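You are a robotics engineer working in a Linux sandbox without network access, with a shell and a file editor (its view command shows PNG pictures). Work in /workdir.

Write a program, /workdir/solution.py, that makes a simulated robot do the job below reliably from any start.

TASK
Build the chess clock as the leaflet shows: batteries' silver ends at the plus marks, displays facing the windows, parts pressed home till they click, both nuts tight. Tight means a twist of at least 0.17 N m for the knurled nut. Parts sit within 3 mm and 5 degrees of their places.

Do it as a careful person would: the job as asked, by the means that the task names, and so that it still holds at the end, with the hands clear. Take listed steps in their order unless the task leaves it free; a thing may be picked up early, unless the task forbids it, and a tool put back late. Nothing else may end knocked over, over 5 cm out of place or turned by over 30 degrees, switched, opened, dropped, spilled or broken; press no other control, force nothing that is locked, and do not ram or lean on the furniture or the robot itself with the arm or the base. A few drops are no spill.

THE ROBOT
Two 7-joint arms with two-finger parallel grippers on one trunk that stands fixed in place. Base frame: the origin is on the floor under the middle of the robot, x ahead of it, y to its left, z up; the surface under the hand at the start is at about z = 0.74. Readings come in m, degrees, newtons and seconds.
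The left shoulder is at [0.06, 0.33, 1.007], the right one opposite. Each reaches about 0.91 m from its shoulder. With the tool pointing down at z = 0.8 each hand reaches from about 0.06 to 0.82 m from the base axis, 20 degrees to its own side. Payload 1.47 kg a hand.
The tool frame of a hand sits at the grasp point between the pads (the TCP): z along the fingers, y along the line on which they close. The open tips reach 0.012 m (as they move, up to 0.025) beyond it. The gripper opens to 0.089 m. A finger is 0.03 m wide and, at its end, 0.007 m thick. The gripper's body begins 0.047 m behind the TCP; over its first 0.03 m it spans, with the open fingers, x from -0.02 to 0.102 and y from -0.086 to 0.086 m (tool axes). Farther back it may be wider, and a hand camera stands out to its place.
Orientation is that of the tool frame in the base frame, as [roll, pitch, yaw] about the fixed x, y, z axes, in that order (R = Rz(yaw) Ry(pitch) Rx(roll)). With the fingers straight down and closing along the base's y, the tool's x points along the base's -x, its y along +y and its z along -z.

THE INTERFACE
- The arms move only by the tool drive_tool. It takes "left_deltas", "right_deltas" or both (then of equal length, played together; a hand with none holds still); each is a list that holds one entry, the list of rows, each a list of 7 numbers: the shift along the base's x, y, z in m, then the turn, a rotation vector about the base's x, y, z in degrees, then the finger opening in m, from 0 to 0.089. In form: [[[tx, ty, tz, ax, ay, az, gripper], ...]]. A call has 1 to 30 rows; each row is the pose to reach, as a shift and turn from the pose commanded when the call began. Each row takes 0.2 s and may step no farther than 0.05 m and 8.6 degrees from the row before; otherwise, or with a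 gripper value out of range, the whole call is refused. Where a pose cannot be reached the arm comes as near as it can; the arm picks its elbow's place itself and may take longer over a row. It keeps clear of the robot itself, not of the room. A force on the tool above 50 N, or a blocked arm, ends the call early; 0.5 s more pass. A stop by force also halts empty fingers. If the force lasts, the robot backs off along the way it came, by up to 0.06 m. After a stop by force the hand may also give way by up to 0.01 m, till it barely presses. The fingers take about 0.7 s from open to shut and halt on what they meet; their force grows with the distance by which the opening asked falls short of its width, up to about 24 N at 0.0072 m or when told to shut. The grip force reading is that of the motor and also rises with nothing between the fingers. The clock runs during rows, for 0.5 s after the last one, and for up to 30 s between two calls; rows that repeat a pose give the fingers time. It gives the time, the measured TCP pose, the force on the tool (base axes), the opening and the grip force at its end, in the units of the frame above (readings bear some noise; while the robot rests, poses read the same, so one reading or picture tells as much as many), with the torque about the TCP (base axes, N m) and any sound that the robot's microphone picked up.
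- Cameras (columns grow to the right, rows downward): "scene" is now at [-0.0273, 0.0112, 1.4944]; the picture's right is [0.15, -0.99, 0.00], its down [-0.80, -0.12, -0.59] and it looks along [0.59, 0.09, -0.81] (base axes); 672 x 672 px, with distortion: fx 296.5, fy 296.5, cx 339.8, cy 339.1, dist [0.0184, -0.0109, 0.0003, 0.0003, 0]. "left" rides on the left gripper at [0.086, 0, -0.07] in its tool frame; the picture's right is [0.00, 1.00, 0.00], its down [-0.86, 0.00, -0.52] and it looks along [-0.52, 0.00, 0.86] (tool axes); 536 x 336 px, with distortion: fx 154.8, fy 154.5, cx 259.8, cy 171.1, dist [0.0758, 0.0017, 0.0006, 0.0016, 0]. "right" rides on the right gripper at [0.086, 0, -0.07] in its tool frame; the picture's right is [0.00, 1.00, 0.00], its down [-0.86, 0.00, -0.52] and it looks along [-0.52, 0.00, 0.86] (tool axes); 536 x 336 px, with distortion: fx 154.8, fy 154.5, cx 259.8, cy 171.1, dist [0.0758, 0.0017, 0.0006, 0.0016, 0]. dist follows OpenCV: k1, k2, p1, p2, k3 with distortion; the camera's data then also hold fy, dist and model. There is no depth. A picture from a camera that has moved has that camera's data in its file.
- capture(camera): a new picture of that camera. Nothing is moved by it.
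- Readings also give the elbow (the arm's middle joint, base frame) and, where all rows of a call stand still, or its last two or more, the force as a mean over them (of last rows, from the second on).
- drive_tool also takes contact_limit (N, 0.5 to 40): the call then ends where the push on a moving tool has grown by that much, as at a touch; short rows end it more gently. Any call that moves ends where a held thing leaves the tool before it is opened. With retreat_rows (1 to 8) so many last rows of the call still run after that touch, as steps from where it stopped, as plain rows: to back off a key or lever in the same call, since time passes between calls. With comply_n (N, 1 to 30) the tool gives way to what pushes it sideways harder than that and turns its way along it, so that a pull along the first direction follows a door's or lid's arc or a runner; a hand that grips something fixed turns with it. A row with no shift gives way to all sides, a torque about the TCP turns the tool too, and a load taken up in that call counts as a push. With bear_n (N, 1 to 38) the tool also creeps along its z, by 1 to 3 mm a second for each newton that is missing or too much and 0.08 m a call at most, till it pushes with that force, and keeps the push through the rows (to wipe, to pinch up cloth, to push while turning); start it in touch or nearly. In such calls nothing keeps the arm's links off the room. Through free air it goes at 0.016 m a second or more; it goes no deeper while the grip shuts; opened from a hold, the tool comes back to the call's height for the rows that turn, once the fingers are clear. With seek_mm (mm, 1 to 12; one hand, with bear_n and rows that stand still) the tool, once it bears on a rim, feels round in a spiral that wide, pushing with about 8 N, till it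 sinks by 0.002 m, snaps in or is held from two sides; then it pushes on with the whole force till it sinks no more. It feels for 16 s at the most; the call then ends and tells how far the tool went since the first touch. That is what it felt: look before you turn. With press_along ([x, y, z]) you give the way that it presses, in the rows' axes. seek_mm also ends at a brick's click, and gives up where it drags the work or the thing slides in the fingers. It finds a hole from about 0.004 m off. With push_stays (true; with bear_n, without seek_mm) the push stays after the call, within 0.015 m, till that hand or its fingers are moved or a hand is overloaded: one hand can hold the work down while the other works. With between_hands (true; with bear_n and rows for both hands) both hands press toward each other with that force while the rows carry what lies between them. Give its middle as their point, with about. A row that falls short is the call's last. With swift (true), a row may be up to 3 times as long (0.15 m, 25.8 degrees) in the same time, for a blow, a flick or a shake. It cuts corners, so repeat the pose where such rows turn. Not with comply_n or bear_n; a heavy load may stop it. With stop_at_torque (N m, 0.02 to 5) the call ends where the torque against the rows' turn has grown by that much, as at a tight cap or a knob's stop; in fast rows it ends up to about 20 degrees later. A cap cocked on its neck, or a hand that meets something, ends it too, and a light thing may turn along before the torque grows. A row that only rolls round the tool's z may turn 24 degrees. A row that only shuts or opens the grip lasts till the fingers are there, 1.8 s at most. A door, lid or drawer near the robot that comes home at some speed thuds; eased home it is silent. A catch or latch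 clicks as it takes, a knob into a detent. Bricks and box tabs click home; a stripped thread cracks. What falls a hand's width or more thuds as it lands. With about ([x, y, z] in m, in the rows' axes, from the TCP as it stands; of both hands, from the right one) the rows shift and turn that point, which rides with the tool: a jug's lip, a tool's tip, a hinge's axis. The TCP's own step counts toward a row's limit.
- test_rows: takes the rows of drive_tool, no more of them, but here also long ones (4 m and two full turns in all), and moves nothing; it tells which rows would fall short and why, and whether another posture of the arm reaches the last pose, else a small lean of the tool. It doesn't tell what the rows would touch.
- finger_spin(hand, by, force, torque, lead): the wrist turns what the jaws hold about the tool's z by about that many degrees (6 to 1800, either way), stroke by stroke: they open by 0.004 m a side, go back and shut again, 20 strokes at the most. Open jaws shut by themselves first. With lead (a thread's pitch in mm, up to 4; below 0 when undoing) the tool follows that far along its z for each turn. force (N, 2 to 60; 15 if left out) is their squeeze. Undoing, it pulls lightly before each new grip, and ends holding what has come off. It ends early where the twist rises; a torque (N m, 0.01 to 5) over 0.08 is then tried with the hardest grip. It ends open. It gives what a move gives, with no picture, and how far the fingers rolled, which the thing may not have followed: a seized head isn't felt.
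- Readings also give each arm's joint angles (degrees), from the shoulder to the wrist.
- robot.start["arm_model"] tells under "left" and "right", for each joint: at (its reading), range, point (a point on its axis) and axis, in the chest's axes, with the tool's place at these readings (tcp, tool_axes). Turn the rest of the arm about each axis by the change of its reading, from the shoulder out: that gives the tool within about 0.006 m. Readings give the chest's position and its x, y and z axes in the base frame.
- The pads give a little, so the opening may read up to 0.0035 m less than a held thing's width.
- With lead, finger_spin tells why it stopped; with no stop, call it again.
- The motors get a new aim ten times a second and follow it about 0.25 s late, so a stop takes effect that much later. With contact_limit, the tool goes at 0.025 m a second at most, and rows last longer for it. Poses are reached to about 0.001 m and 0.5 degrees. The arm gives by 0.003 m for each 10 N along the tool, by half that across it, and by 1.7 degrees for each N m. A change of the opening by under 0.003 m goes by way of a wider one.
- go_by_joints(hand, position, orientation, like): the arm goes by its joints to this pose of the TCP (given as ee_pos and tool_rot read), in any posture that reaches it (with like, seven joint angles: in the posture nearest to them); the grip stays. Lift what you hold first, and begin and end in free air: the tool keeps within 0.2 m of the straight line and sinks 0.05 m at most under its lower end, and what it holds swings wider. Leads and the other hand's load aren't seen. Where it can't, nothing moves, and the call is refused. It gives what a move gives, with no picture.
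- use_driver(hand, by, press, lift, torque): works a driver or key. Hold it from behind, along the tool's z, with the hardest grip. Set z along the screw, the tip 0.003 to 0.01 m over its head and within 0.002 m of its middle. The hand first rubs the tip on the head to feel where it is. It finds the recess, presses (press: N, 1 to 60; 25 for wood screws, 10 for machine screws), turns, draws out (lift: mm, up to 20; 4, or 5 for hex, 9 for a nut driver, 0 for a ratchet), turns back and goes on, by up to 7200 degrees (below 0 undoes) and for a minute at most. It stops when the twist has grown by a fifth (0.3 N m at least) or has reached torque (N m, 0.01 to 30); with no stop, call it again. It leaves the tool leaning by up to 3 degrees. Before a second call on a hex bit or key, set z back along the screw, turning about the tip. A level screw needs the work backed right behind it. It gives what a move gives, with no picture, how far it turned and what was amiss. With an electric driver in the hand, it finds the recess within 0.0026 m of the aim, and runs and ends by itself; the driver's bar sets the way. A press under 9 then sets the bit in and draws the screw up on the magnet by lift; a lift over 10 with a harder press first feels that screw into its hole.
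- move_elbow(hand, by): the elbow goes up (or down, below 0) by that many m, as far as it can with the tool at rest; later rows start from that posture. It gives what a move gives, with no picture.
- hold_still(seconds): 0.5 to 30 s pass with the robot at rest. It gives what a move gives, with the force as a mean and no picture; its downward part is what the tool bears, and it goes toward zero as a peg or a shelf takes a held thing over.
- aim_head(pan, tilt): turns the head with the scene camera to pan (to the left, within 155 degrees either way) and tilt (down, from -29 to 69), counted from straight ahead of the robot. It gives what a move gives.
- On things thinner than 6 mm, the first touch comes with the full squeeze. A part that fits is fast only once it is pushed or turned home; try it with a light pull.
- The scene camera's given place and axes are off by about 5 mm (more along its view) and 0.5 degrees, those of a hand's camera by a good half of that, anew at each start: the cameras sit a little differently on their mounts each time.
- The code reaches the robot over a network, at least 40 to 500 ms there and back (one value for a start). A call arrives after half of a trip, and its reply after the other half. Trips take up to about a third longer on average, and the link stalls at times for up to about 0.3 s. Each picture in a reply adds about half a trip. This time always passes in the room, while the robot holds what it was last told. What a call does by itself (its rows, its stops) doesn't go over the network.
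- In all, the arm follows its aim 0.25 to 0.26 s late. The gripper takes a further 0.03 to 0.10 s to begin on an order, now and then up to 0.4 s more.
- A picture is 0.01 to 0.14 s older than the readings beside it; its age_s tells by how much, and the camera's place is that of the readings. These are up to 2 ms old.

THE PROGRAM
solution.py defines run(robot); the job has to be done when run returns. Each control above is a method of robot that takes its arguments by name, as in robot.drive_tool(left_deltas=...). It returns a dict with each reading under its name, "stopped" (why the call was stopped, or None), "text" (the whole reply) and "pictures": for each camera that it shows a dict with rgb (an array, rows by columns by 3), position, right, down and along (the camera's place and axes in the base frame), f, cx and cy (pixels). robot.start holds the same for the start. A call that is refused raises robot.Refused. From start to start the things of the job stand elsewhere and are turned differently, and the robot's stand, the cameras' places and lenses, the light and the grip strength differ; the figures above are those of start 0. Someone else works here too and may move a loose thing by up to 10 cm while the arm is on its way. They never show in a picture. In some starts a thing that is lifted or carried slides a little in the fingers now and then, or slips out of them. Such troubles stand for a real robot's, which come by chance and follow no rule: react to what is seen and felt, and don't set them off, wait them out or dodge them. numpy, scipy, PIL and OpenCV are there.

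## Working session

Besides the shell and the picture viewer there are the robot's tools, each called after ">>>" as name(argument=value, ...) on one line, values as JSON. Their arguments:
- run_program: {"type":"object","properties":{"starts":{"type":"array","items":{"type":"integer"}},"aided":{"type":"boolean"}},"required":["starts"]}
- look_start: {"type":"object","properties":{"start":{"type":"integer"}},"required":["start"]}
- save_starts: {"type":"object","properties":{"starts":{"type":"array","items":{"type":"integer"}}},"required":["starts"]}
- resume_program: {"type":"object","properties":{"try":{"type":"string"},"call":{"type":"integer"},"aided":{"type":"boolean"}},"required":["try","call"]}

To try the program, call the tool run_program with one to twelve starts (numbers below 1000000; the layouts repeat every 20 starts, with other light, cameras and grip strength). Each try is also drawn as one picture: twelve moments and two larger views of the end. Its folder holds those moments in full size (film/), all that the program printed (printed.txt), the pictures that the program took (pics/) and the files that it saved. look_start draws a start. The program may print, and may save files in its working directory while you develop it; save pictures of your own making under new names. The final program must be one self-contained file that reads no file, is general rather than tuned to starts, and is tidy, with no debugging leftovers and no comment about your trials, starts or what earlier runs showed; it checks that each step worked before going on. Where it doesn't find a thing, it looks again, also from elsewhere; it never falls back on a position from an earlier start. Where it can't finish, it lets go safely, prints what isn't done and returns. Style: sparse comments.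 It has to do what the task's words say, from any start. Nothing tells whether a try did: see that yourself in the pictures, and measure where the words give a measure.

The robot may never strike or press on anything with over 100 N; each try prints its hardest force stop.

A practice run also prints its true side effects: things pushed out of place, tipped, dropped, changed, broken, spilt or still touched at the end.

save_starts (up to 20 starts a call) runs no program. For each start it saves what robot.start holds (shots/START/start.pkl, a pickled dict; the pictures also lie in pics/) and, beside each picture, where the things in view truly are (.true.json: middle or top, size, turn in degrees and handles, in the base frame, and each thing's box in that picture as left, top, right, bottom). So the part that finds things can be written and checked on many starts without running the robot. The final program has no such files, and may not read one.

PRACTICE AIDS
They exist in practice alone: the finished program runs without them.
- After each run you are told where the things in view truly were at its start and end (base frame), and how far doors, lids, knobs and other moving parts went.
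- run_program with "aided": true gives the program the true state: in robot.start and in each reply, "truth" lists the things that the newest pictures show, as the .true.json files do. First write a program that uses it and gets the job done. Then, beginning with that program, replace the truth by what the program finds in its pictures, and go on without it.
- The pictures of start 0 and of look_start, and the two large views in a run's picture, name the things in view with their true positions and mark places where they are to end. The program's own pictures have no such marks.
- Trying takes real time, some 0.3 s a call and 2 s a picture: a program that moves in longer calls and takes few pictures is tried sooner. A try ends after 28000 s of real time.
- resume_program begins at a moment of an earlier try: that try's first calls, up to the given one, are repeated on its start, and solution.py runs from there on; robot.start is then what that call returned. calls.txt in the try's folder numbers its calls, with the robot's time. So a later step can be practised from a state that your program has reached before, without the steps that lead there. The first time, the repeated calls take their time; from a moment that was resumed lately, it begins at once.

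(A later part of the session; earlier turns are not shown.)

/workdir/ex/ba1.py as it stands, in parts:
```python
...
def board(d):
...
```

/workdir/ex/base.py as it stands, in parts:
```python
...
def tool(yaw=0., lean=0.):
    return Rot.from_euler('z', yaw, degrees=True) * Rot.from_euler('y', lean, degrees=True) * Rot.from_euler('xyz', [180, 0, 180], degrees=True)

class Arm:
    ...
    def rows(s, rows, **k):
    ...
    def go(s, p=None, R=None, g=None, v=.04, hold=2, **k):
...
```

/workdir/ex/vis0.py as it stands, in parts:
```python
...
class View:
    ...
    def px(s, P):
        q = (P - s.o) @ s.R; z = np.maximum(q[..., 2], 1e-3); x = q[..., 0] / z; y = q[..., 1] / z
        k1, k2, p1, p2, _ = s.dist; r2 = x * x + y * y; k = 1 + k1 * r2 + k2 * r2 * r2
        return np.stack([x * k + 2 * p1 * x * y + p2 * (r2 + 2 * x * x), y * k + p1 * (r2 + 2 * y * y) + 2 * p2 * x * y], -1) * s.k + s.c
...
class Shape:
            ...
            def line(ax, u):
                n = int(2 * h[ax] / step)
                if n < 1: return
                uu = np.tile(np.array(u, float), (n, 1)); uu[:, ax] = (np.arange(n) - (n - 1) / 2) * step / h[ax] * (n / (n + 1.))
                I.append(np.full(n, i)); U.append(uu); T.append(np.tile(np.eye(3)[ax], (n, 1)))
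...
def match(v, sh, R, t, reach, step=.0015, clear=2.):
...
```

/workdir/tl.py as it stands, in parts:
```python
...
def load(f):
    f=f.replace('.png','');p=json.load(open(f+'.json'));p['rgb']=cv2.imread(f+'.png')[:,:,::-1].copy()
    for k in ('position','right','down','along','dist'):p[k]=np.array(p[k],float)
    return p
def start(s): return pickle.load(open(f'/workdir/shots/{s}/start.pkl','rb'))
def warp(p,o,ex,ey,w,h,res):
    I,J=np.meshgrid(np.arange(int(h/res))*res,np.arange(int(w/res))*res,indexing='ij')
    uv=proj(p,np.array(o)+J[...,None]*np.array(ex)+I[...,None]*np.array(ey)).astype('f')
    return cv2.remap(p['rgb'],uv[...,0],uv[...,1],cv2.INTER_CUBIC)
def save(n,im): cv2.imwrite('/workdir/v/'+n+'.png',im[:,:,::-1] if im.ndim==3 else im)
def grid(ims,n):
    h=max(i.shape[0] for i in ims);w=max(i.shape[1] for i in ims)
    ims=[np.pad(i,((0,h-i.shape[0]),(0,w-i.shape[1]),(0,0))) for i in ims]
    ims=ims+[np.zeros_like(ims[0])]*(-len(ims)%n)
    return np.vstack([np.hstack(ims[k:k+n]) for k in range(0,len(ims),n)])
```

View /workdir/v/a.png

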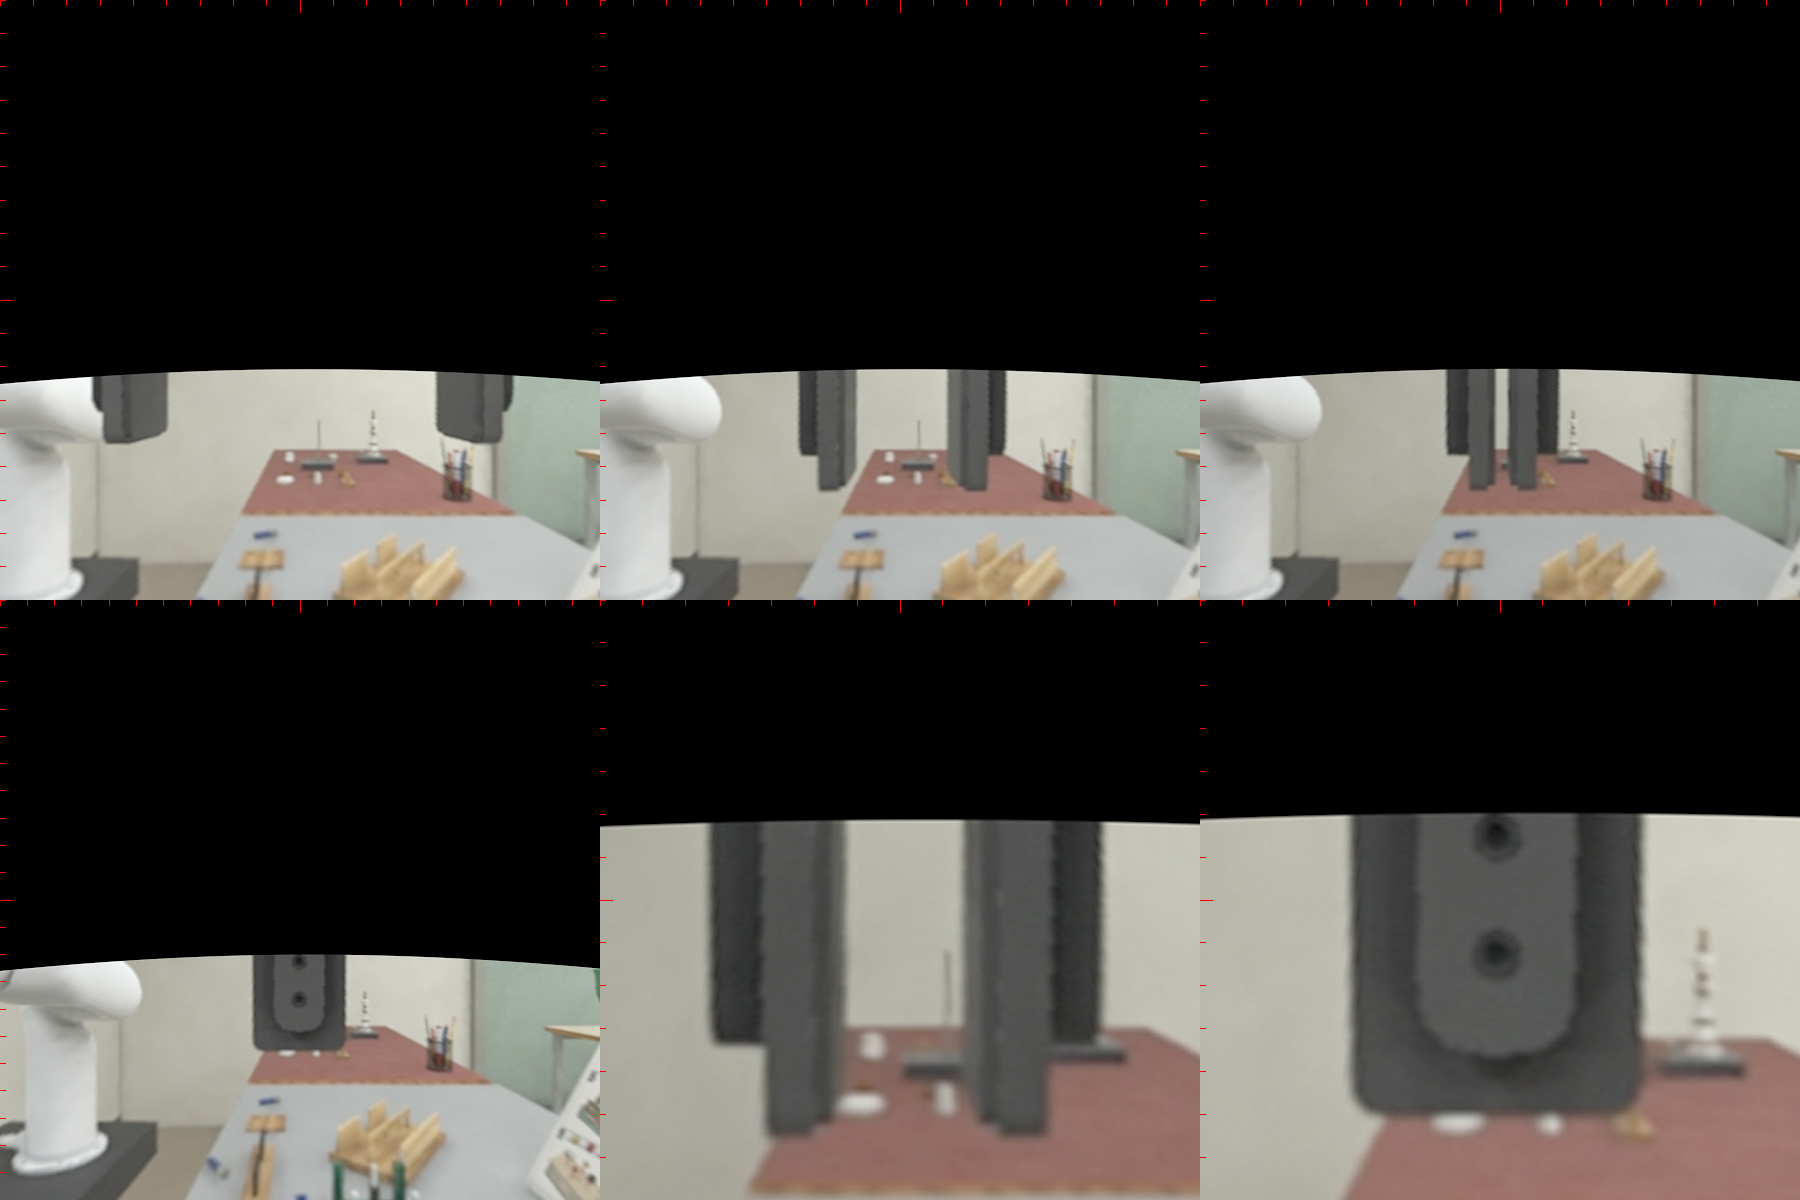

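View /workdir/v/b.png

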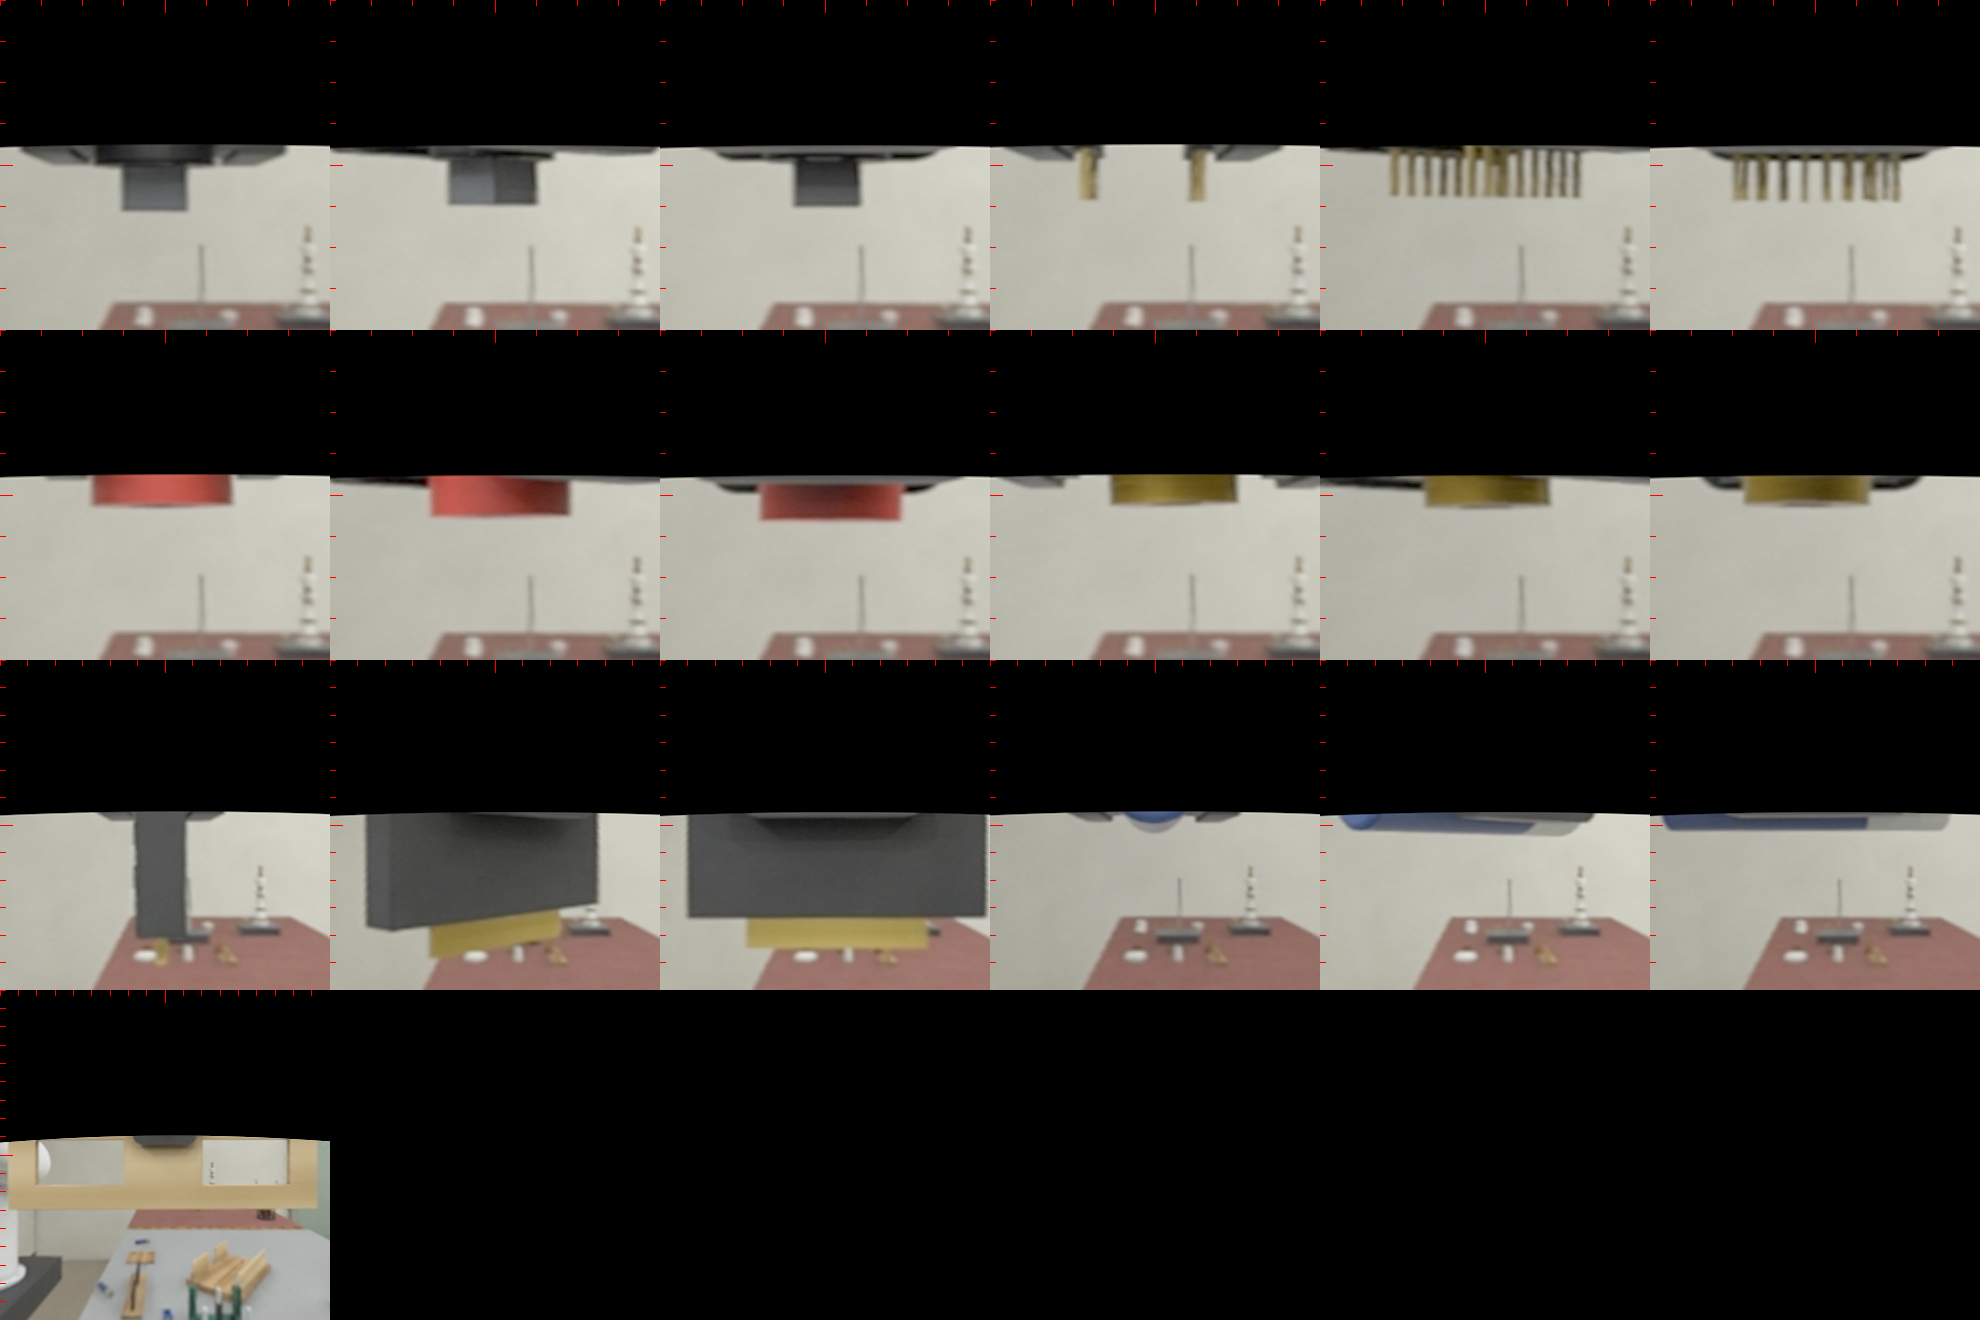

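```bash
cd /workdir
cat ex/base.py - > solution.py <<'E'

def run(robot):
    np.set_printoptions(precision=2,suppress=True,linewidth=200)
    L, R = Arm(robot, 'left'), Arm(robot, 'right')
    log={}
    def rec(tag): log.setdefault(tag,[]).append(np.r_[L.p,L.pos,(L.rot*L.R.inv()).as_rotvec(degrees=True),L.o['left_elbow'],L.o['t']])
    R.go([.45,-.3,1.0],tool(-90));R.go([.45,-.25,.95],tool(-90,100));print(R.o['right_joint angles'])
    L.go([.5,.1,.95],tool(90));L.go([.5,.1,.95],tool(180));L.go([.55,.1,.9],tool(270))
    for ax in range(3):
        for d in [.0001]*20+[-.0001]*20:
            L.go(L.p+np.eye(3)[ax]*d,hold=0);rec(f'ax{ax}')
    for i in range(30): L.go(L.p+[0,0,-.001],hold=0);rec('down')
    rng=np.random.default_rng(0)
    for i in range(12):
        L.go(np.array([.55,.1,.88])+rng.uniform(-.02,.02,3));rec('before')
        L.rows([[*(np.array([1,1,.5])*a*(-1)**k*1e-3),*(np.array([.2,.2,.5])*a*(-1)**k),.089] for k,a in enumerate(np.linspace(2,0,12))]);rec('after')
    for i in range(12):
        L.go(np.array([.55,.1,.88])+rng.uniform(-.02,.02,3));L.go([.55,.1,.87]);L.go([.55,.1,.86],v=.005);rec('repeat')
    pickle.dump(log,open('log.pkl','wb'))
    cam=R.p+R.R.apply([.086,0,-.07])
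    for g in (.089,.025,.004):
        L.go(cam+[0,.16,-.04],tool(270),g,hold=5);robot.capture(camera='right');robot.capture(camera='left')
    L.go(cam+[0,.16,-.04],tool(180),hold=3);robot.capture(camera='right')
E
```

```text
(no output)
```

>>> run_program(starts=[4], aided=true)

```text
start 4: the simulator could not run this start; take another
```

```bash
cd /workdir; cp -r runs/007_start4/pics keep/007; python3 - <<'E'
from tl import *
np.set_printoptions(precision=1,suppress=True,linewidth=250)
log=pickle.load(open(glob.glob('runs/007_start4/**/log.pkl',recursive=True)[0],'rb'))
for k,v in log.items():
    v=np.array(v);print(k,'dt',np.diff(v[:,-1]).mean())
    for r in ((v[:,3:6]-v[:,:3])*1e4).T: print('   ',' '.join(f'{x:3.0f}' for x in r))
fs=sorted(glob.glob('keep/007/*_right.png'))[1:]
def crop(f,P,r,n=330):
    p=load(f);im=warp(p,np.array(P)+[-r,0,r],[1,0,0],[0,0,-1],2*r,1.4*r,2*r/n)
    im=(255*(im/255.)**.6).astype(np.uint8)
    for k in range(-20,21):
        u=int(n/2+k*10*n/2/r/1e3);cv2.line(im,(u,0),(u,12 if k%5==0 else 5),(255,0,0));cv2.line(im,(0,u),(12 if k%5==0 else 5,u),(255,0,0))
    return im
c=load(fs[0])['position']
save('a',grid([crop(f,c+[0,.16,-.04],.12,480) for f in fs],4))
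E
```

```text
Traceback (most recent call last):
  File "<stdin>", line 3, in <module>
IndexError: list index out of range
```

View /workdir/v/a.png

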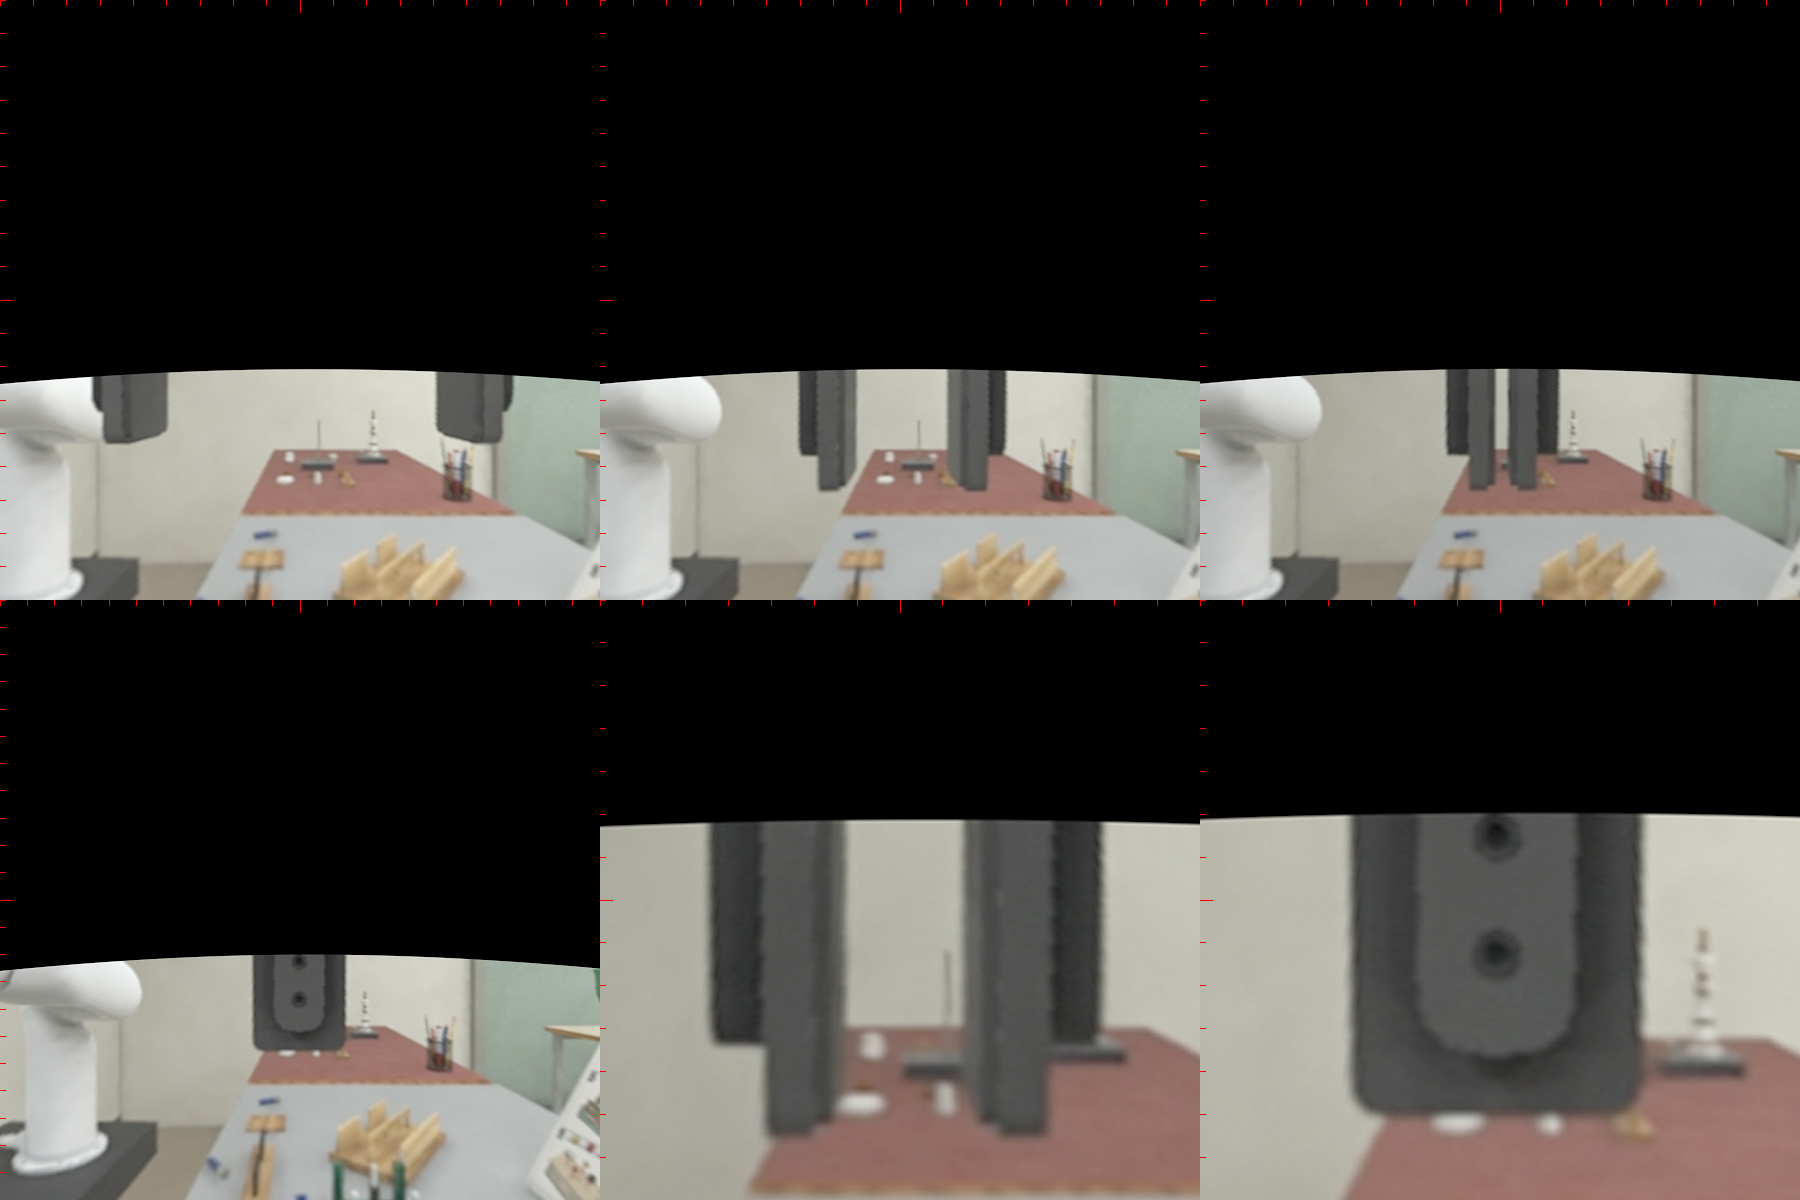

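>>> run_program(starts=[24], aided=true)

```text
start 24: the program ran to its end; ended at 328 s after 226 calls; force stops 0; side effects: none; picture: runs/008_start24/film.png
truly, at the start (base frame, m): window panel middle [0.603, 0.34, 0.769], turned -128.0 degrees; long panel middle [0.642, 0.309, 0.769], turned -128.0 degrees; short panel middle [0.595, 0.411, 0.769], turned -128.0 degrees; short panel middle [0.531, 0.33, 0.769], turned -128.0 degrees; top panel middle [0.549, -0.284, 0.749], turned -176.0 degrees; timer module middle [0.453, 0.194, 0.747], turned -83.0 degrees; buzzer middle [0.485, -0.033, 0.748], turned 95.0 degrees; battery middle [0.38, 0.569, 0.747], turned 25.0 degrees; display module middle [0.391, 0.309, 0.762], turned -89.0 degrees; battery middle [0.328, 0.275, 0.747], turned -51.0 degrees; display module middle [0.392, 0.223, 0.762], turned -89.0 degrees; knurled nut middle [0.376, -0.043, 0.746], turned -54.0 degrees; knurled nut middle [0.477, -0.074, 0.746], turned 57.0 degrees; large button middle [0.617, -0.08, 0.748], turned 128.0 degrees; large button middle [0.572, -0.135, 0.748], turned -77.0 degrees; small button middle [0.45, 0.123, 0.748], turned 20.0 degrees
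truly, at the end (base frame, m): window panel middle [0.603, 0.34, 0.769], turned -128.0 degrees; long panel middle [0.642, 0.309, 0.769], turned -128.0 degrees; short panel middle [0.595, 0.411, 0.769], turned -128.0 degrees; short panel middle [0.531, 0.33, 0.769], turned -128.0 degrees; top panel middle [0.549, -0.284, 0.749], turned -176.0 degrees; timer module middle [0.453, 0.194, 0.747], turned -83.0 degrees; buzzer middle [0.485, -0.033, 0.748], turned 95.0 degrees; battery middle [0.38, 0.569, 0.747], turned 25.0 degrees; display module middle [0.391, 0.309, 0.762], turned -89.0 degrees; battery middle [0.328, 0.275, 0.747], turned -51.0 degrees; display module middle [0.392, 0.223, 0.762], turned -89.0 degrees; knurled nut middle [0.376, -0.043, 0.746], turned -54.0 degrees; knurled nut middle [0.477, -0.074, 0.746], turned 57.0 degrees; large button middle [0.617, -0.08, 0.748], turned 128.0 degrees; large button middle [0.572, -0.135, 0.748], turned -77.0 degrees; small button middle [0.45, 0.123, 0.748], turned 20.0 degrees
[-3.6, 28.5, -24.0, 126.7, 75.5, 119.6, -157.3]
SHORT [0.5  0.1  0.95] [0.46 0.24 0.98] ['left hand out of reach, approached as far as the arm can: row 6 (row 6: joint 7 at its end (1 is at the shoulder); short by 0.006 m and 2.0 degrees)', "left joints allow a turn about the tool's z of: [360.0, 0.0]"]
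SHORT [0.5  0.1  0.95] [0.46 0.24 0.98] ['left hand out of reach, approached as far as the arm can: row 1 (row 1: joint 2, 7 at its end (1 is at the shoulder); short by 0.007 m and 7.0 degrees)', "left joints allow a turn about the tool's z of: [350.0, 0.0]"]
```

```bash
cd /workdir; ls runs runs/007*; cat runs/007*/printed.txt | tail -5; ls runs/*24
```

```text
runs:
003_start0
004_start11
005_start23
005_start3
006_start4
007_start4
008_start24

runs/007_start4:
pics
printed.txt
solution.py
[-4.3, 28.5, -23.3, 126.8, 75.7, 119.5, -157.3]
SHORT [0.5  0.1  0.95] [0.48 0.27 0.98] ['left hand out of reach, approached as far as the arm can: row 7 (row 7: joint 7 at its end (1 is at the shoulder); short by 0.024 m and 6.0 degrees)', "left joints allow a turn about the tool's z of: [360.0, 0.0]"]
SHORT [0.5  0.1  0.95] [0.48 0.27 0.98] ['left hand out of reach, approached as far as the arm can: row 1 (row 1: joint 7 at its end (1 is at the shoulder); short by 0.009 m and 8.0 degrees)', "left joints allow a turn about the tool's z of: [350.0, 0.0]"]
calls.txt
film
film.png
log.pkl
pics
printed.txt
solution.py
```

```bash
cd /workdir; rm -rf keep/007; cp -r runs/008_start24/pics keep/008; python3 - <<'E'
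from tl import *
np.set_printoptions(precision=1,suppress=True,linewidth=250)
log=pickle.load(open('runs/008_start24/log.pkl','rb'))
for k,v in log.items():
    v=np.array(v);print(k,'dt',np.diff(v[:,-1]).mean())
    for r in ((v[:,3:6]-v[:,:3])*1e4).T: print('   ',' '.join(f'{x:.0f}' for x in r))
fs=sorted(glob.glob('keep/008/*_right.png'))[1:]
def crop(f,P,r,n=330):
    p=load(f);im=warp(p,np.array(P)+[-r,0,r],[1,0,0],[0,0,-1],2*r,1.4*r,2*r/n)
    im=(255*(im/255.)**.6).astype(np.uint8)
    for k in range(-20,21):
        u=int(n/2+k*10*n/2/r/1e3);cv2.line(im,(u,0),(u,12 if k%5==0 else 5),(255,0,0));cv2.line(im,(0,u),(12 if k%5==0 else 5,u),(255,0,0))
    return im
c=load(fs[0])['position']
save('a',grid([crop(f,c+[0,.16,-.04],.12,480) for f in fs],4))
E
```

```text
ax0 dt 1.1512820512820512
    11 10 9 8 7 6 5 4 3 14 13 12 11 8 7 6 5 3 12 11 4 5 6 8 9 10 0 2 3 4 6 7 8 6 7 8 9 10 11 12
    -4 -4 -4 -4 -4 -3 -4 -4 -4 1 0 -12 -12 -1 0 0 -5 -2 3 2 0 0 0 -1 -2 -2 -2 -2 -2 -2 -2 -2 -1 -2 -1 -1 -1 -1 -1 -1
    3 4 4 3 3 4 3 4 4 4 13 10 10 2 3 3 14 12 11 12 0 1 1 12 12 12 12 12 12 12 1 2 16 0 2 1 2 1 1 1
ax1 dt 1.1487179487179486
    12 9 9 9 9 1 2 2 2 2 2 2 -1 -1 -1 -1 -1 -1 -1 0 11 10 10 13 13 13 13 13 13 13 13 13 13 3 3 3 3 3 3 3
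    -2 6 5 4 3 -1 -3 -3 -4 -5 -6 -7 3 1 1 -0 -1 -2 -3 -5 -1 -0 -2 -9 -7 -6 -5 -5 -3 -3 -1 -1 1 -11 -9 -8 -7 -6 -5 -4
    1 4 4 4 4 4 4 4 4 4 4 4 5 4 5 5 5 5 5 12 11 12 1 13 13 13 13 13 13 13 13 13 13 14 14 14 14 13 14 14
ax2 dt 1.1538461538461542
    3 3 3 3 3 3 3 3 5 5 5 5 5 5 5 5 5 5 5 5 5 5 5 5 5 5 5 5 5 14 4 4 4 4 15 5 6 6 6 6
    -4 -4 -4 -4 -4 -4 -4 -4 -4 -4 -4 -4 -4 -4 -4 -4 -4 -4 -4 -4 -4 -4 -4 -4 -4 -4 -4 -4 -4 -2 -5 -5 -5 -5 -2 -6 -6 -6 -6 -6
    13 12 10 10 9 8 7 5 15 14 12 11 11 9 8 7 6 5 5 4 5 5 7 8 8 9 10 11 12 1 4 4 5 6 7 9 9 10 11 12
down dt 1.1655172413793098
    1 4 4 6 7 8 8 9 9 8 9 3 3 5 4 14 14 2 3 5 6 4 8 7 8 6 7 8 7 7
    6 6 -1 3 2 -7 -6 -6 -6 -6 -4 -4 -5 1 4 7 4 1 3 -2 0 -1 -13 -11 -10 -1 0 1 -1 -2
    10 9 10 6 5 6 6 3 7 6 4 2 4 8 5 4 3 5 3 9 11 8 9 9 20 15 3 5 6 5
before dt 5.0
    7 2 8 -12 8 8 4 -2 -1 3 -4 10
    -1 -17 2 -10 -7 -19 -8 1 -6 6 -4 -3
    3 6 5 11 16 3 3 2 -3 3 -2 18
after dt 4.990909090909091
    5 10 8 12 9 6 11 6 7 6 6 3
    -12 1 -3 2 -1 -6 -9 -2 -2 -12 -3 -7
    4 7 13 10 4 -1 8 2 15 2 12 8
repeat dt 5.072727272727271
    -5 7 7 7 10 10 9 1 5 7 2 2
    0 -2 -3 -2 6 2 -2 0 -7 -2 -6 7
    4 11 6 6 5 7 11 8 11 3 7 13
```

View /workdir/v/a.png

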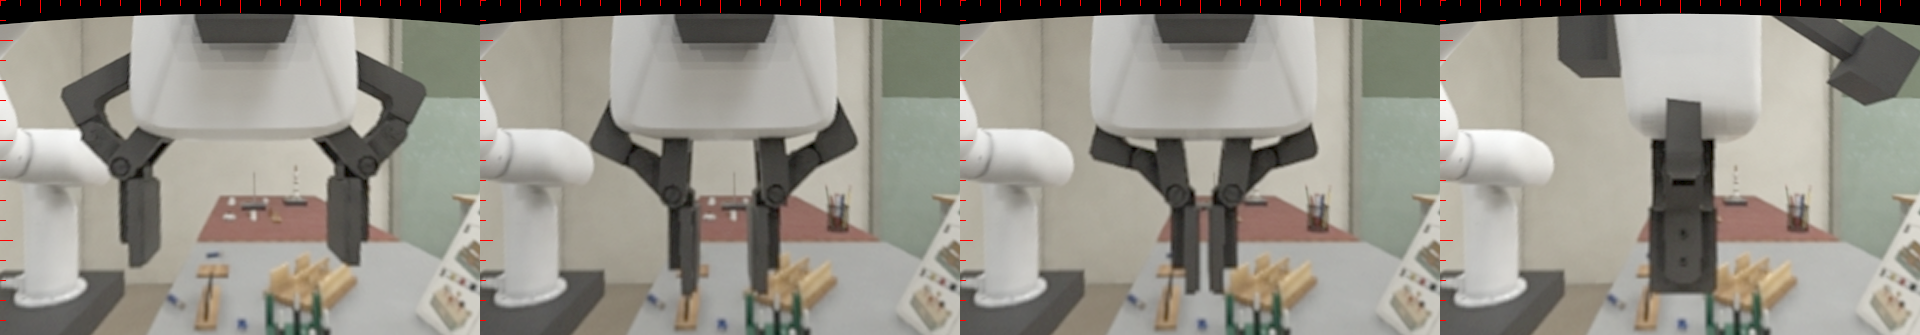

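```bash
cd /workdir
python3 - <<'E'
from tl import *
np.set_printoptions(precision=2,suppress=True,linewidth=250)
A=np.array([[start(s)['arm_model'][h]['at'] for h in('left','right')] for s in range(20)])
print(A[:,:,6].T)
for j in range(7):
    g=np.arange(.04,.3,.000005);sc=np.array([abs(np.exp(2j*np.pi*A[:,h,j][None]/g[:,None]).mean(1)) for h in (0,1)]).mean(0)
    print(j,g[sc.argmax()],sc.max())
log=pickle.load(open('runs/008_start24/log.pkl','rb'))
v=np.vstack([log['ax0'],log['ax1'],log['ax2']])
d=np.diff(v[:,3:12],axis=0)*[1e3,1e3,1e3,1,1,1,1e3,1e3,1e3]
for i,r in enumerate(d):
    if abs(r[:3]).max()>.25:print(i,r)
E
```

```text
[[ 162.48 -141.14 -152.45 -153.14  147.86 -147.41 -151.08 -149.17 -150.1  -165.41 -155.94 -140.5  -143.58 -144.42 -147.31 -149.23 -145.05 -149.18 -149.68 -138.47]
 [-138.8  -139.18 -155.94 -139.57 -142.16 -161.05 -138.48 -139.4  -150.09 -149.72 -140.9  -139.39 -139.68 -141.35 -138.37 -139.2  -150.42 -137.34  156.91 -138.82]]
0 0.05122499999999565 0.5132879901209821
1 0.05359999999999473 0.4715682662140068
2 0.17391499999994808 0.4936162464365905
3 0.058169999999992957 0.49610501545727476
4 0.05940499999999248 0.5520033585547272
5 0.06176999999999156 0.4705239617071626
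6 0.10284999999997563 0.5030770281074641
8 [ 1.2  0.5  0.   0.   0.   0.  -0.3  2.8  4.6]
9 [ 0.  -0.1  0.9  0.   0.   0.   0.   0.   0. ]
10 [ 0.  -1.2 -0.3  0.   0.   0.  -2.9 -1.4 -1.2]
12 [-0.2  1.1 -0.8  0.  -0.  -0.1  0.7 -3.1 -1.1]
15 [ 0.  -0.5  1.1  0.1 -0.2 -0.1  6.   4.4 -1.3]
16 [-0.1  0.3 -0.2 -0.1  0.1  0.1  0.   0.   0. ]
17 [ 1.   0.5 -0.1 -0.   0.1  0.  -6.4 -0.3  2.2]
19 [-0.8 -0.2 -1.2  0.   0.   0.   1.4 -0.1 -4.6]
22 [ 0.1 -0.1  1.1  0.   0.   0.   3.3 -0.9  2.4]
25 [-1.1  0.   0.   0.   0.   0.  -4.8  1.1 -0.5]
29 [ 0.1  0.  -1.1  0.   0.   0.   3.8 -1.8 -1.2]
31 [ 0.   0.1  1.4  0.   0.   0.  -2.2  2.  -0.1]
32 [-0.3 -0.1 -1.6  0.   0.   0.   0.   0.   0. ]
40 [-0.3  0.9  0.3  0.   0.   0.   0.   0.   0. ]
44 [-0.8 -0.3  0.   0.   0.   0.  -1.6 -3.2 -0.8]
51 [-0.3  1.1  0.1  0.   0.   0.   0.   0.   0. ]
58 [ 0.1 -0.1  0.7  0.   0.   0.  -2.6  3.5  3.5]
59 [ 1.1  0.3 -0.1  0.   0.   0.   4.6 -0.6 -0.4]
61 [ 0.  -0.3 -1.1  0.   0.   0.   0.   0.   0. ]
62 [ 0.3 -0.8  1.2  0.   0.   0.   1.1 -1.5 -1.5]
72 [-1.  -1.3  0.1  0.   0.   0.  -2.4  0.7 -0.8]
87 [0.2 0.  1.1 0.  0.  0.  0.  0.  0. ]
108 [ 0.9  0.2 -1.2  0.   0.   0.   2.9 -1.7 -0.5]
109 [-1.  -0.3  0.2  0.   0.   0.  -1.   0.7  1.5]
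113 [ 1.1  0.3  0.   0.   0.   0.  -2.7  3.2  2.7]
114 [-1.  -0.4  0.1  0.   0.   0.   2.3 -3.8 -0.6]
```

```bash
cd /workdir; cat > ex/pv.py <<'E'
import sys;sys.path[:0]=['/workdir','/workdir/ex']
from ba1 import *
from base import tool
np.set_printoptions(precision=2,suppress=True,linewidth=250)
d,X=pickle.load(open('ex/ba1_a.pkl','rb'));sh=board(d)
def run(ps,x,cmd):
  R=Rot.from_euler('z',x[3]).as_matrix();t=x[:3]
  for p,(c,T) in zip(ps,cmd):
    v=View(p,x[4:10]);o=v.o.copy()
    for it in range(3):
        m=match(v,sh,R,t,2,clear=1.5);P=m['P']@R.T+t
        f=lambda e:((v.px(P-e)-m['uv'])*m['n']).sum(1)
        r=f(0);J=np.stack([(f(e*1e-5)-r)/1e-5 for e in np.eye(3)],1);w=m['w']/(1+(r/.4)**2)
        v.o=v.o-np.linalg.solve(J.T@(J*w[:,None]),J.T@(w*r))
    print('seen-read',(v.o-o)*1e3,'cmd-read',(c+T.apply([.086,0,-.07])-p['position'])*1e3,round(np.median(abs(r)),3))
fs=sorted(glob.glob('keep/005a/*.png'))[3:]
c=np.array([.525,.055,.845])
run([load(fs[i]) for i in range(8)],X[0],[(c-tool(y).apply([.086-o,0,0]),tool(y)) for y,o in zip((0,90,180,270,315,225,135,45),[.02]*4+[.045]*4)])
run([load(fs[i]) for i in range(25,33)],X[1],[(c-tool(-y).apply([.086-o,0,0]),tool(-y)) for y,o in zip((0,90,180,270,315,225,135,45),[.02]*4+[.045]*4)])
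E
python3 ex/pv.py
```

```text
seen-read [0.08 0.06 0.09] cmd-read [ 0.1 -1.1 -0.6] 0.14
seen-read [-0.05  0.01 -0.08] cmd-read [-0.3  0.5 -1.4] 0.15
seen-read [-0.05 -0.06  0.03] cmd-read [-0.2  0.3 -0.8] 0.16
seen-read [-0.18  0.2   0.04] cmd-read [-0.6  0.4  0.3] 0.144
seen-read [-0.    0.01  0.17] cmd-read [-0.22  0.02  0.4 ] 0.125
seen-read [ 0.1  -0.02  0.13] cmd-read [-0.38  0.22 -0.7 ] 0.116
seen-read [ 0.06  0.06 -0.07] cmd-read [-0.38  1.18 -1.4 ] 0.115
seen-read [-0.   -0.13 -0.18] cmd-read [ 0.68  0.08 -0.3 ] 0.134
seen-read [ 0.05 -0.1  -0.07] cmd-read [-0.5  0.7 -0.2] 0.165
seen-read [-0.08 -0.13  0.15] cmd-read [-1.6  0.3  0.8] 0.148
seen-read [ 0.11  0.07 -0.14] cmd-read [-1.7  0.5  1.2] 0.131
seen-read [-0.22 -0.05 -0.08] cmd-read [-0.3  0.9 -0.1] 0.133
seen-read [-0.05  0.06  0.02] cmd-read [-0.82  0.18 -0.1 ] 0.138
seen-read [-0.06  0.13 -0.27] cmd-read [-1.48  0.18  0.9 ] 0.124
seen-read [ 0.05 -0.01  0.14] cmd-read [-0.88  0.12  0.1 ] 0.138
seen-read [ 0.01 -0.05 -0.1 ] cmd-read [-1.22 -0.38  0.8 ] 0.152
```

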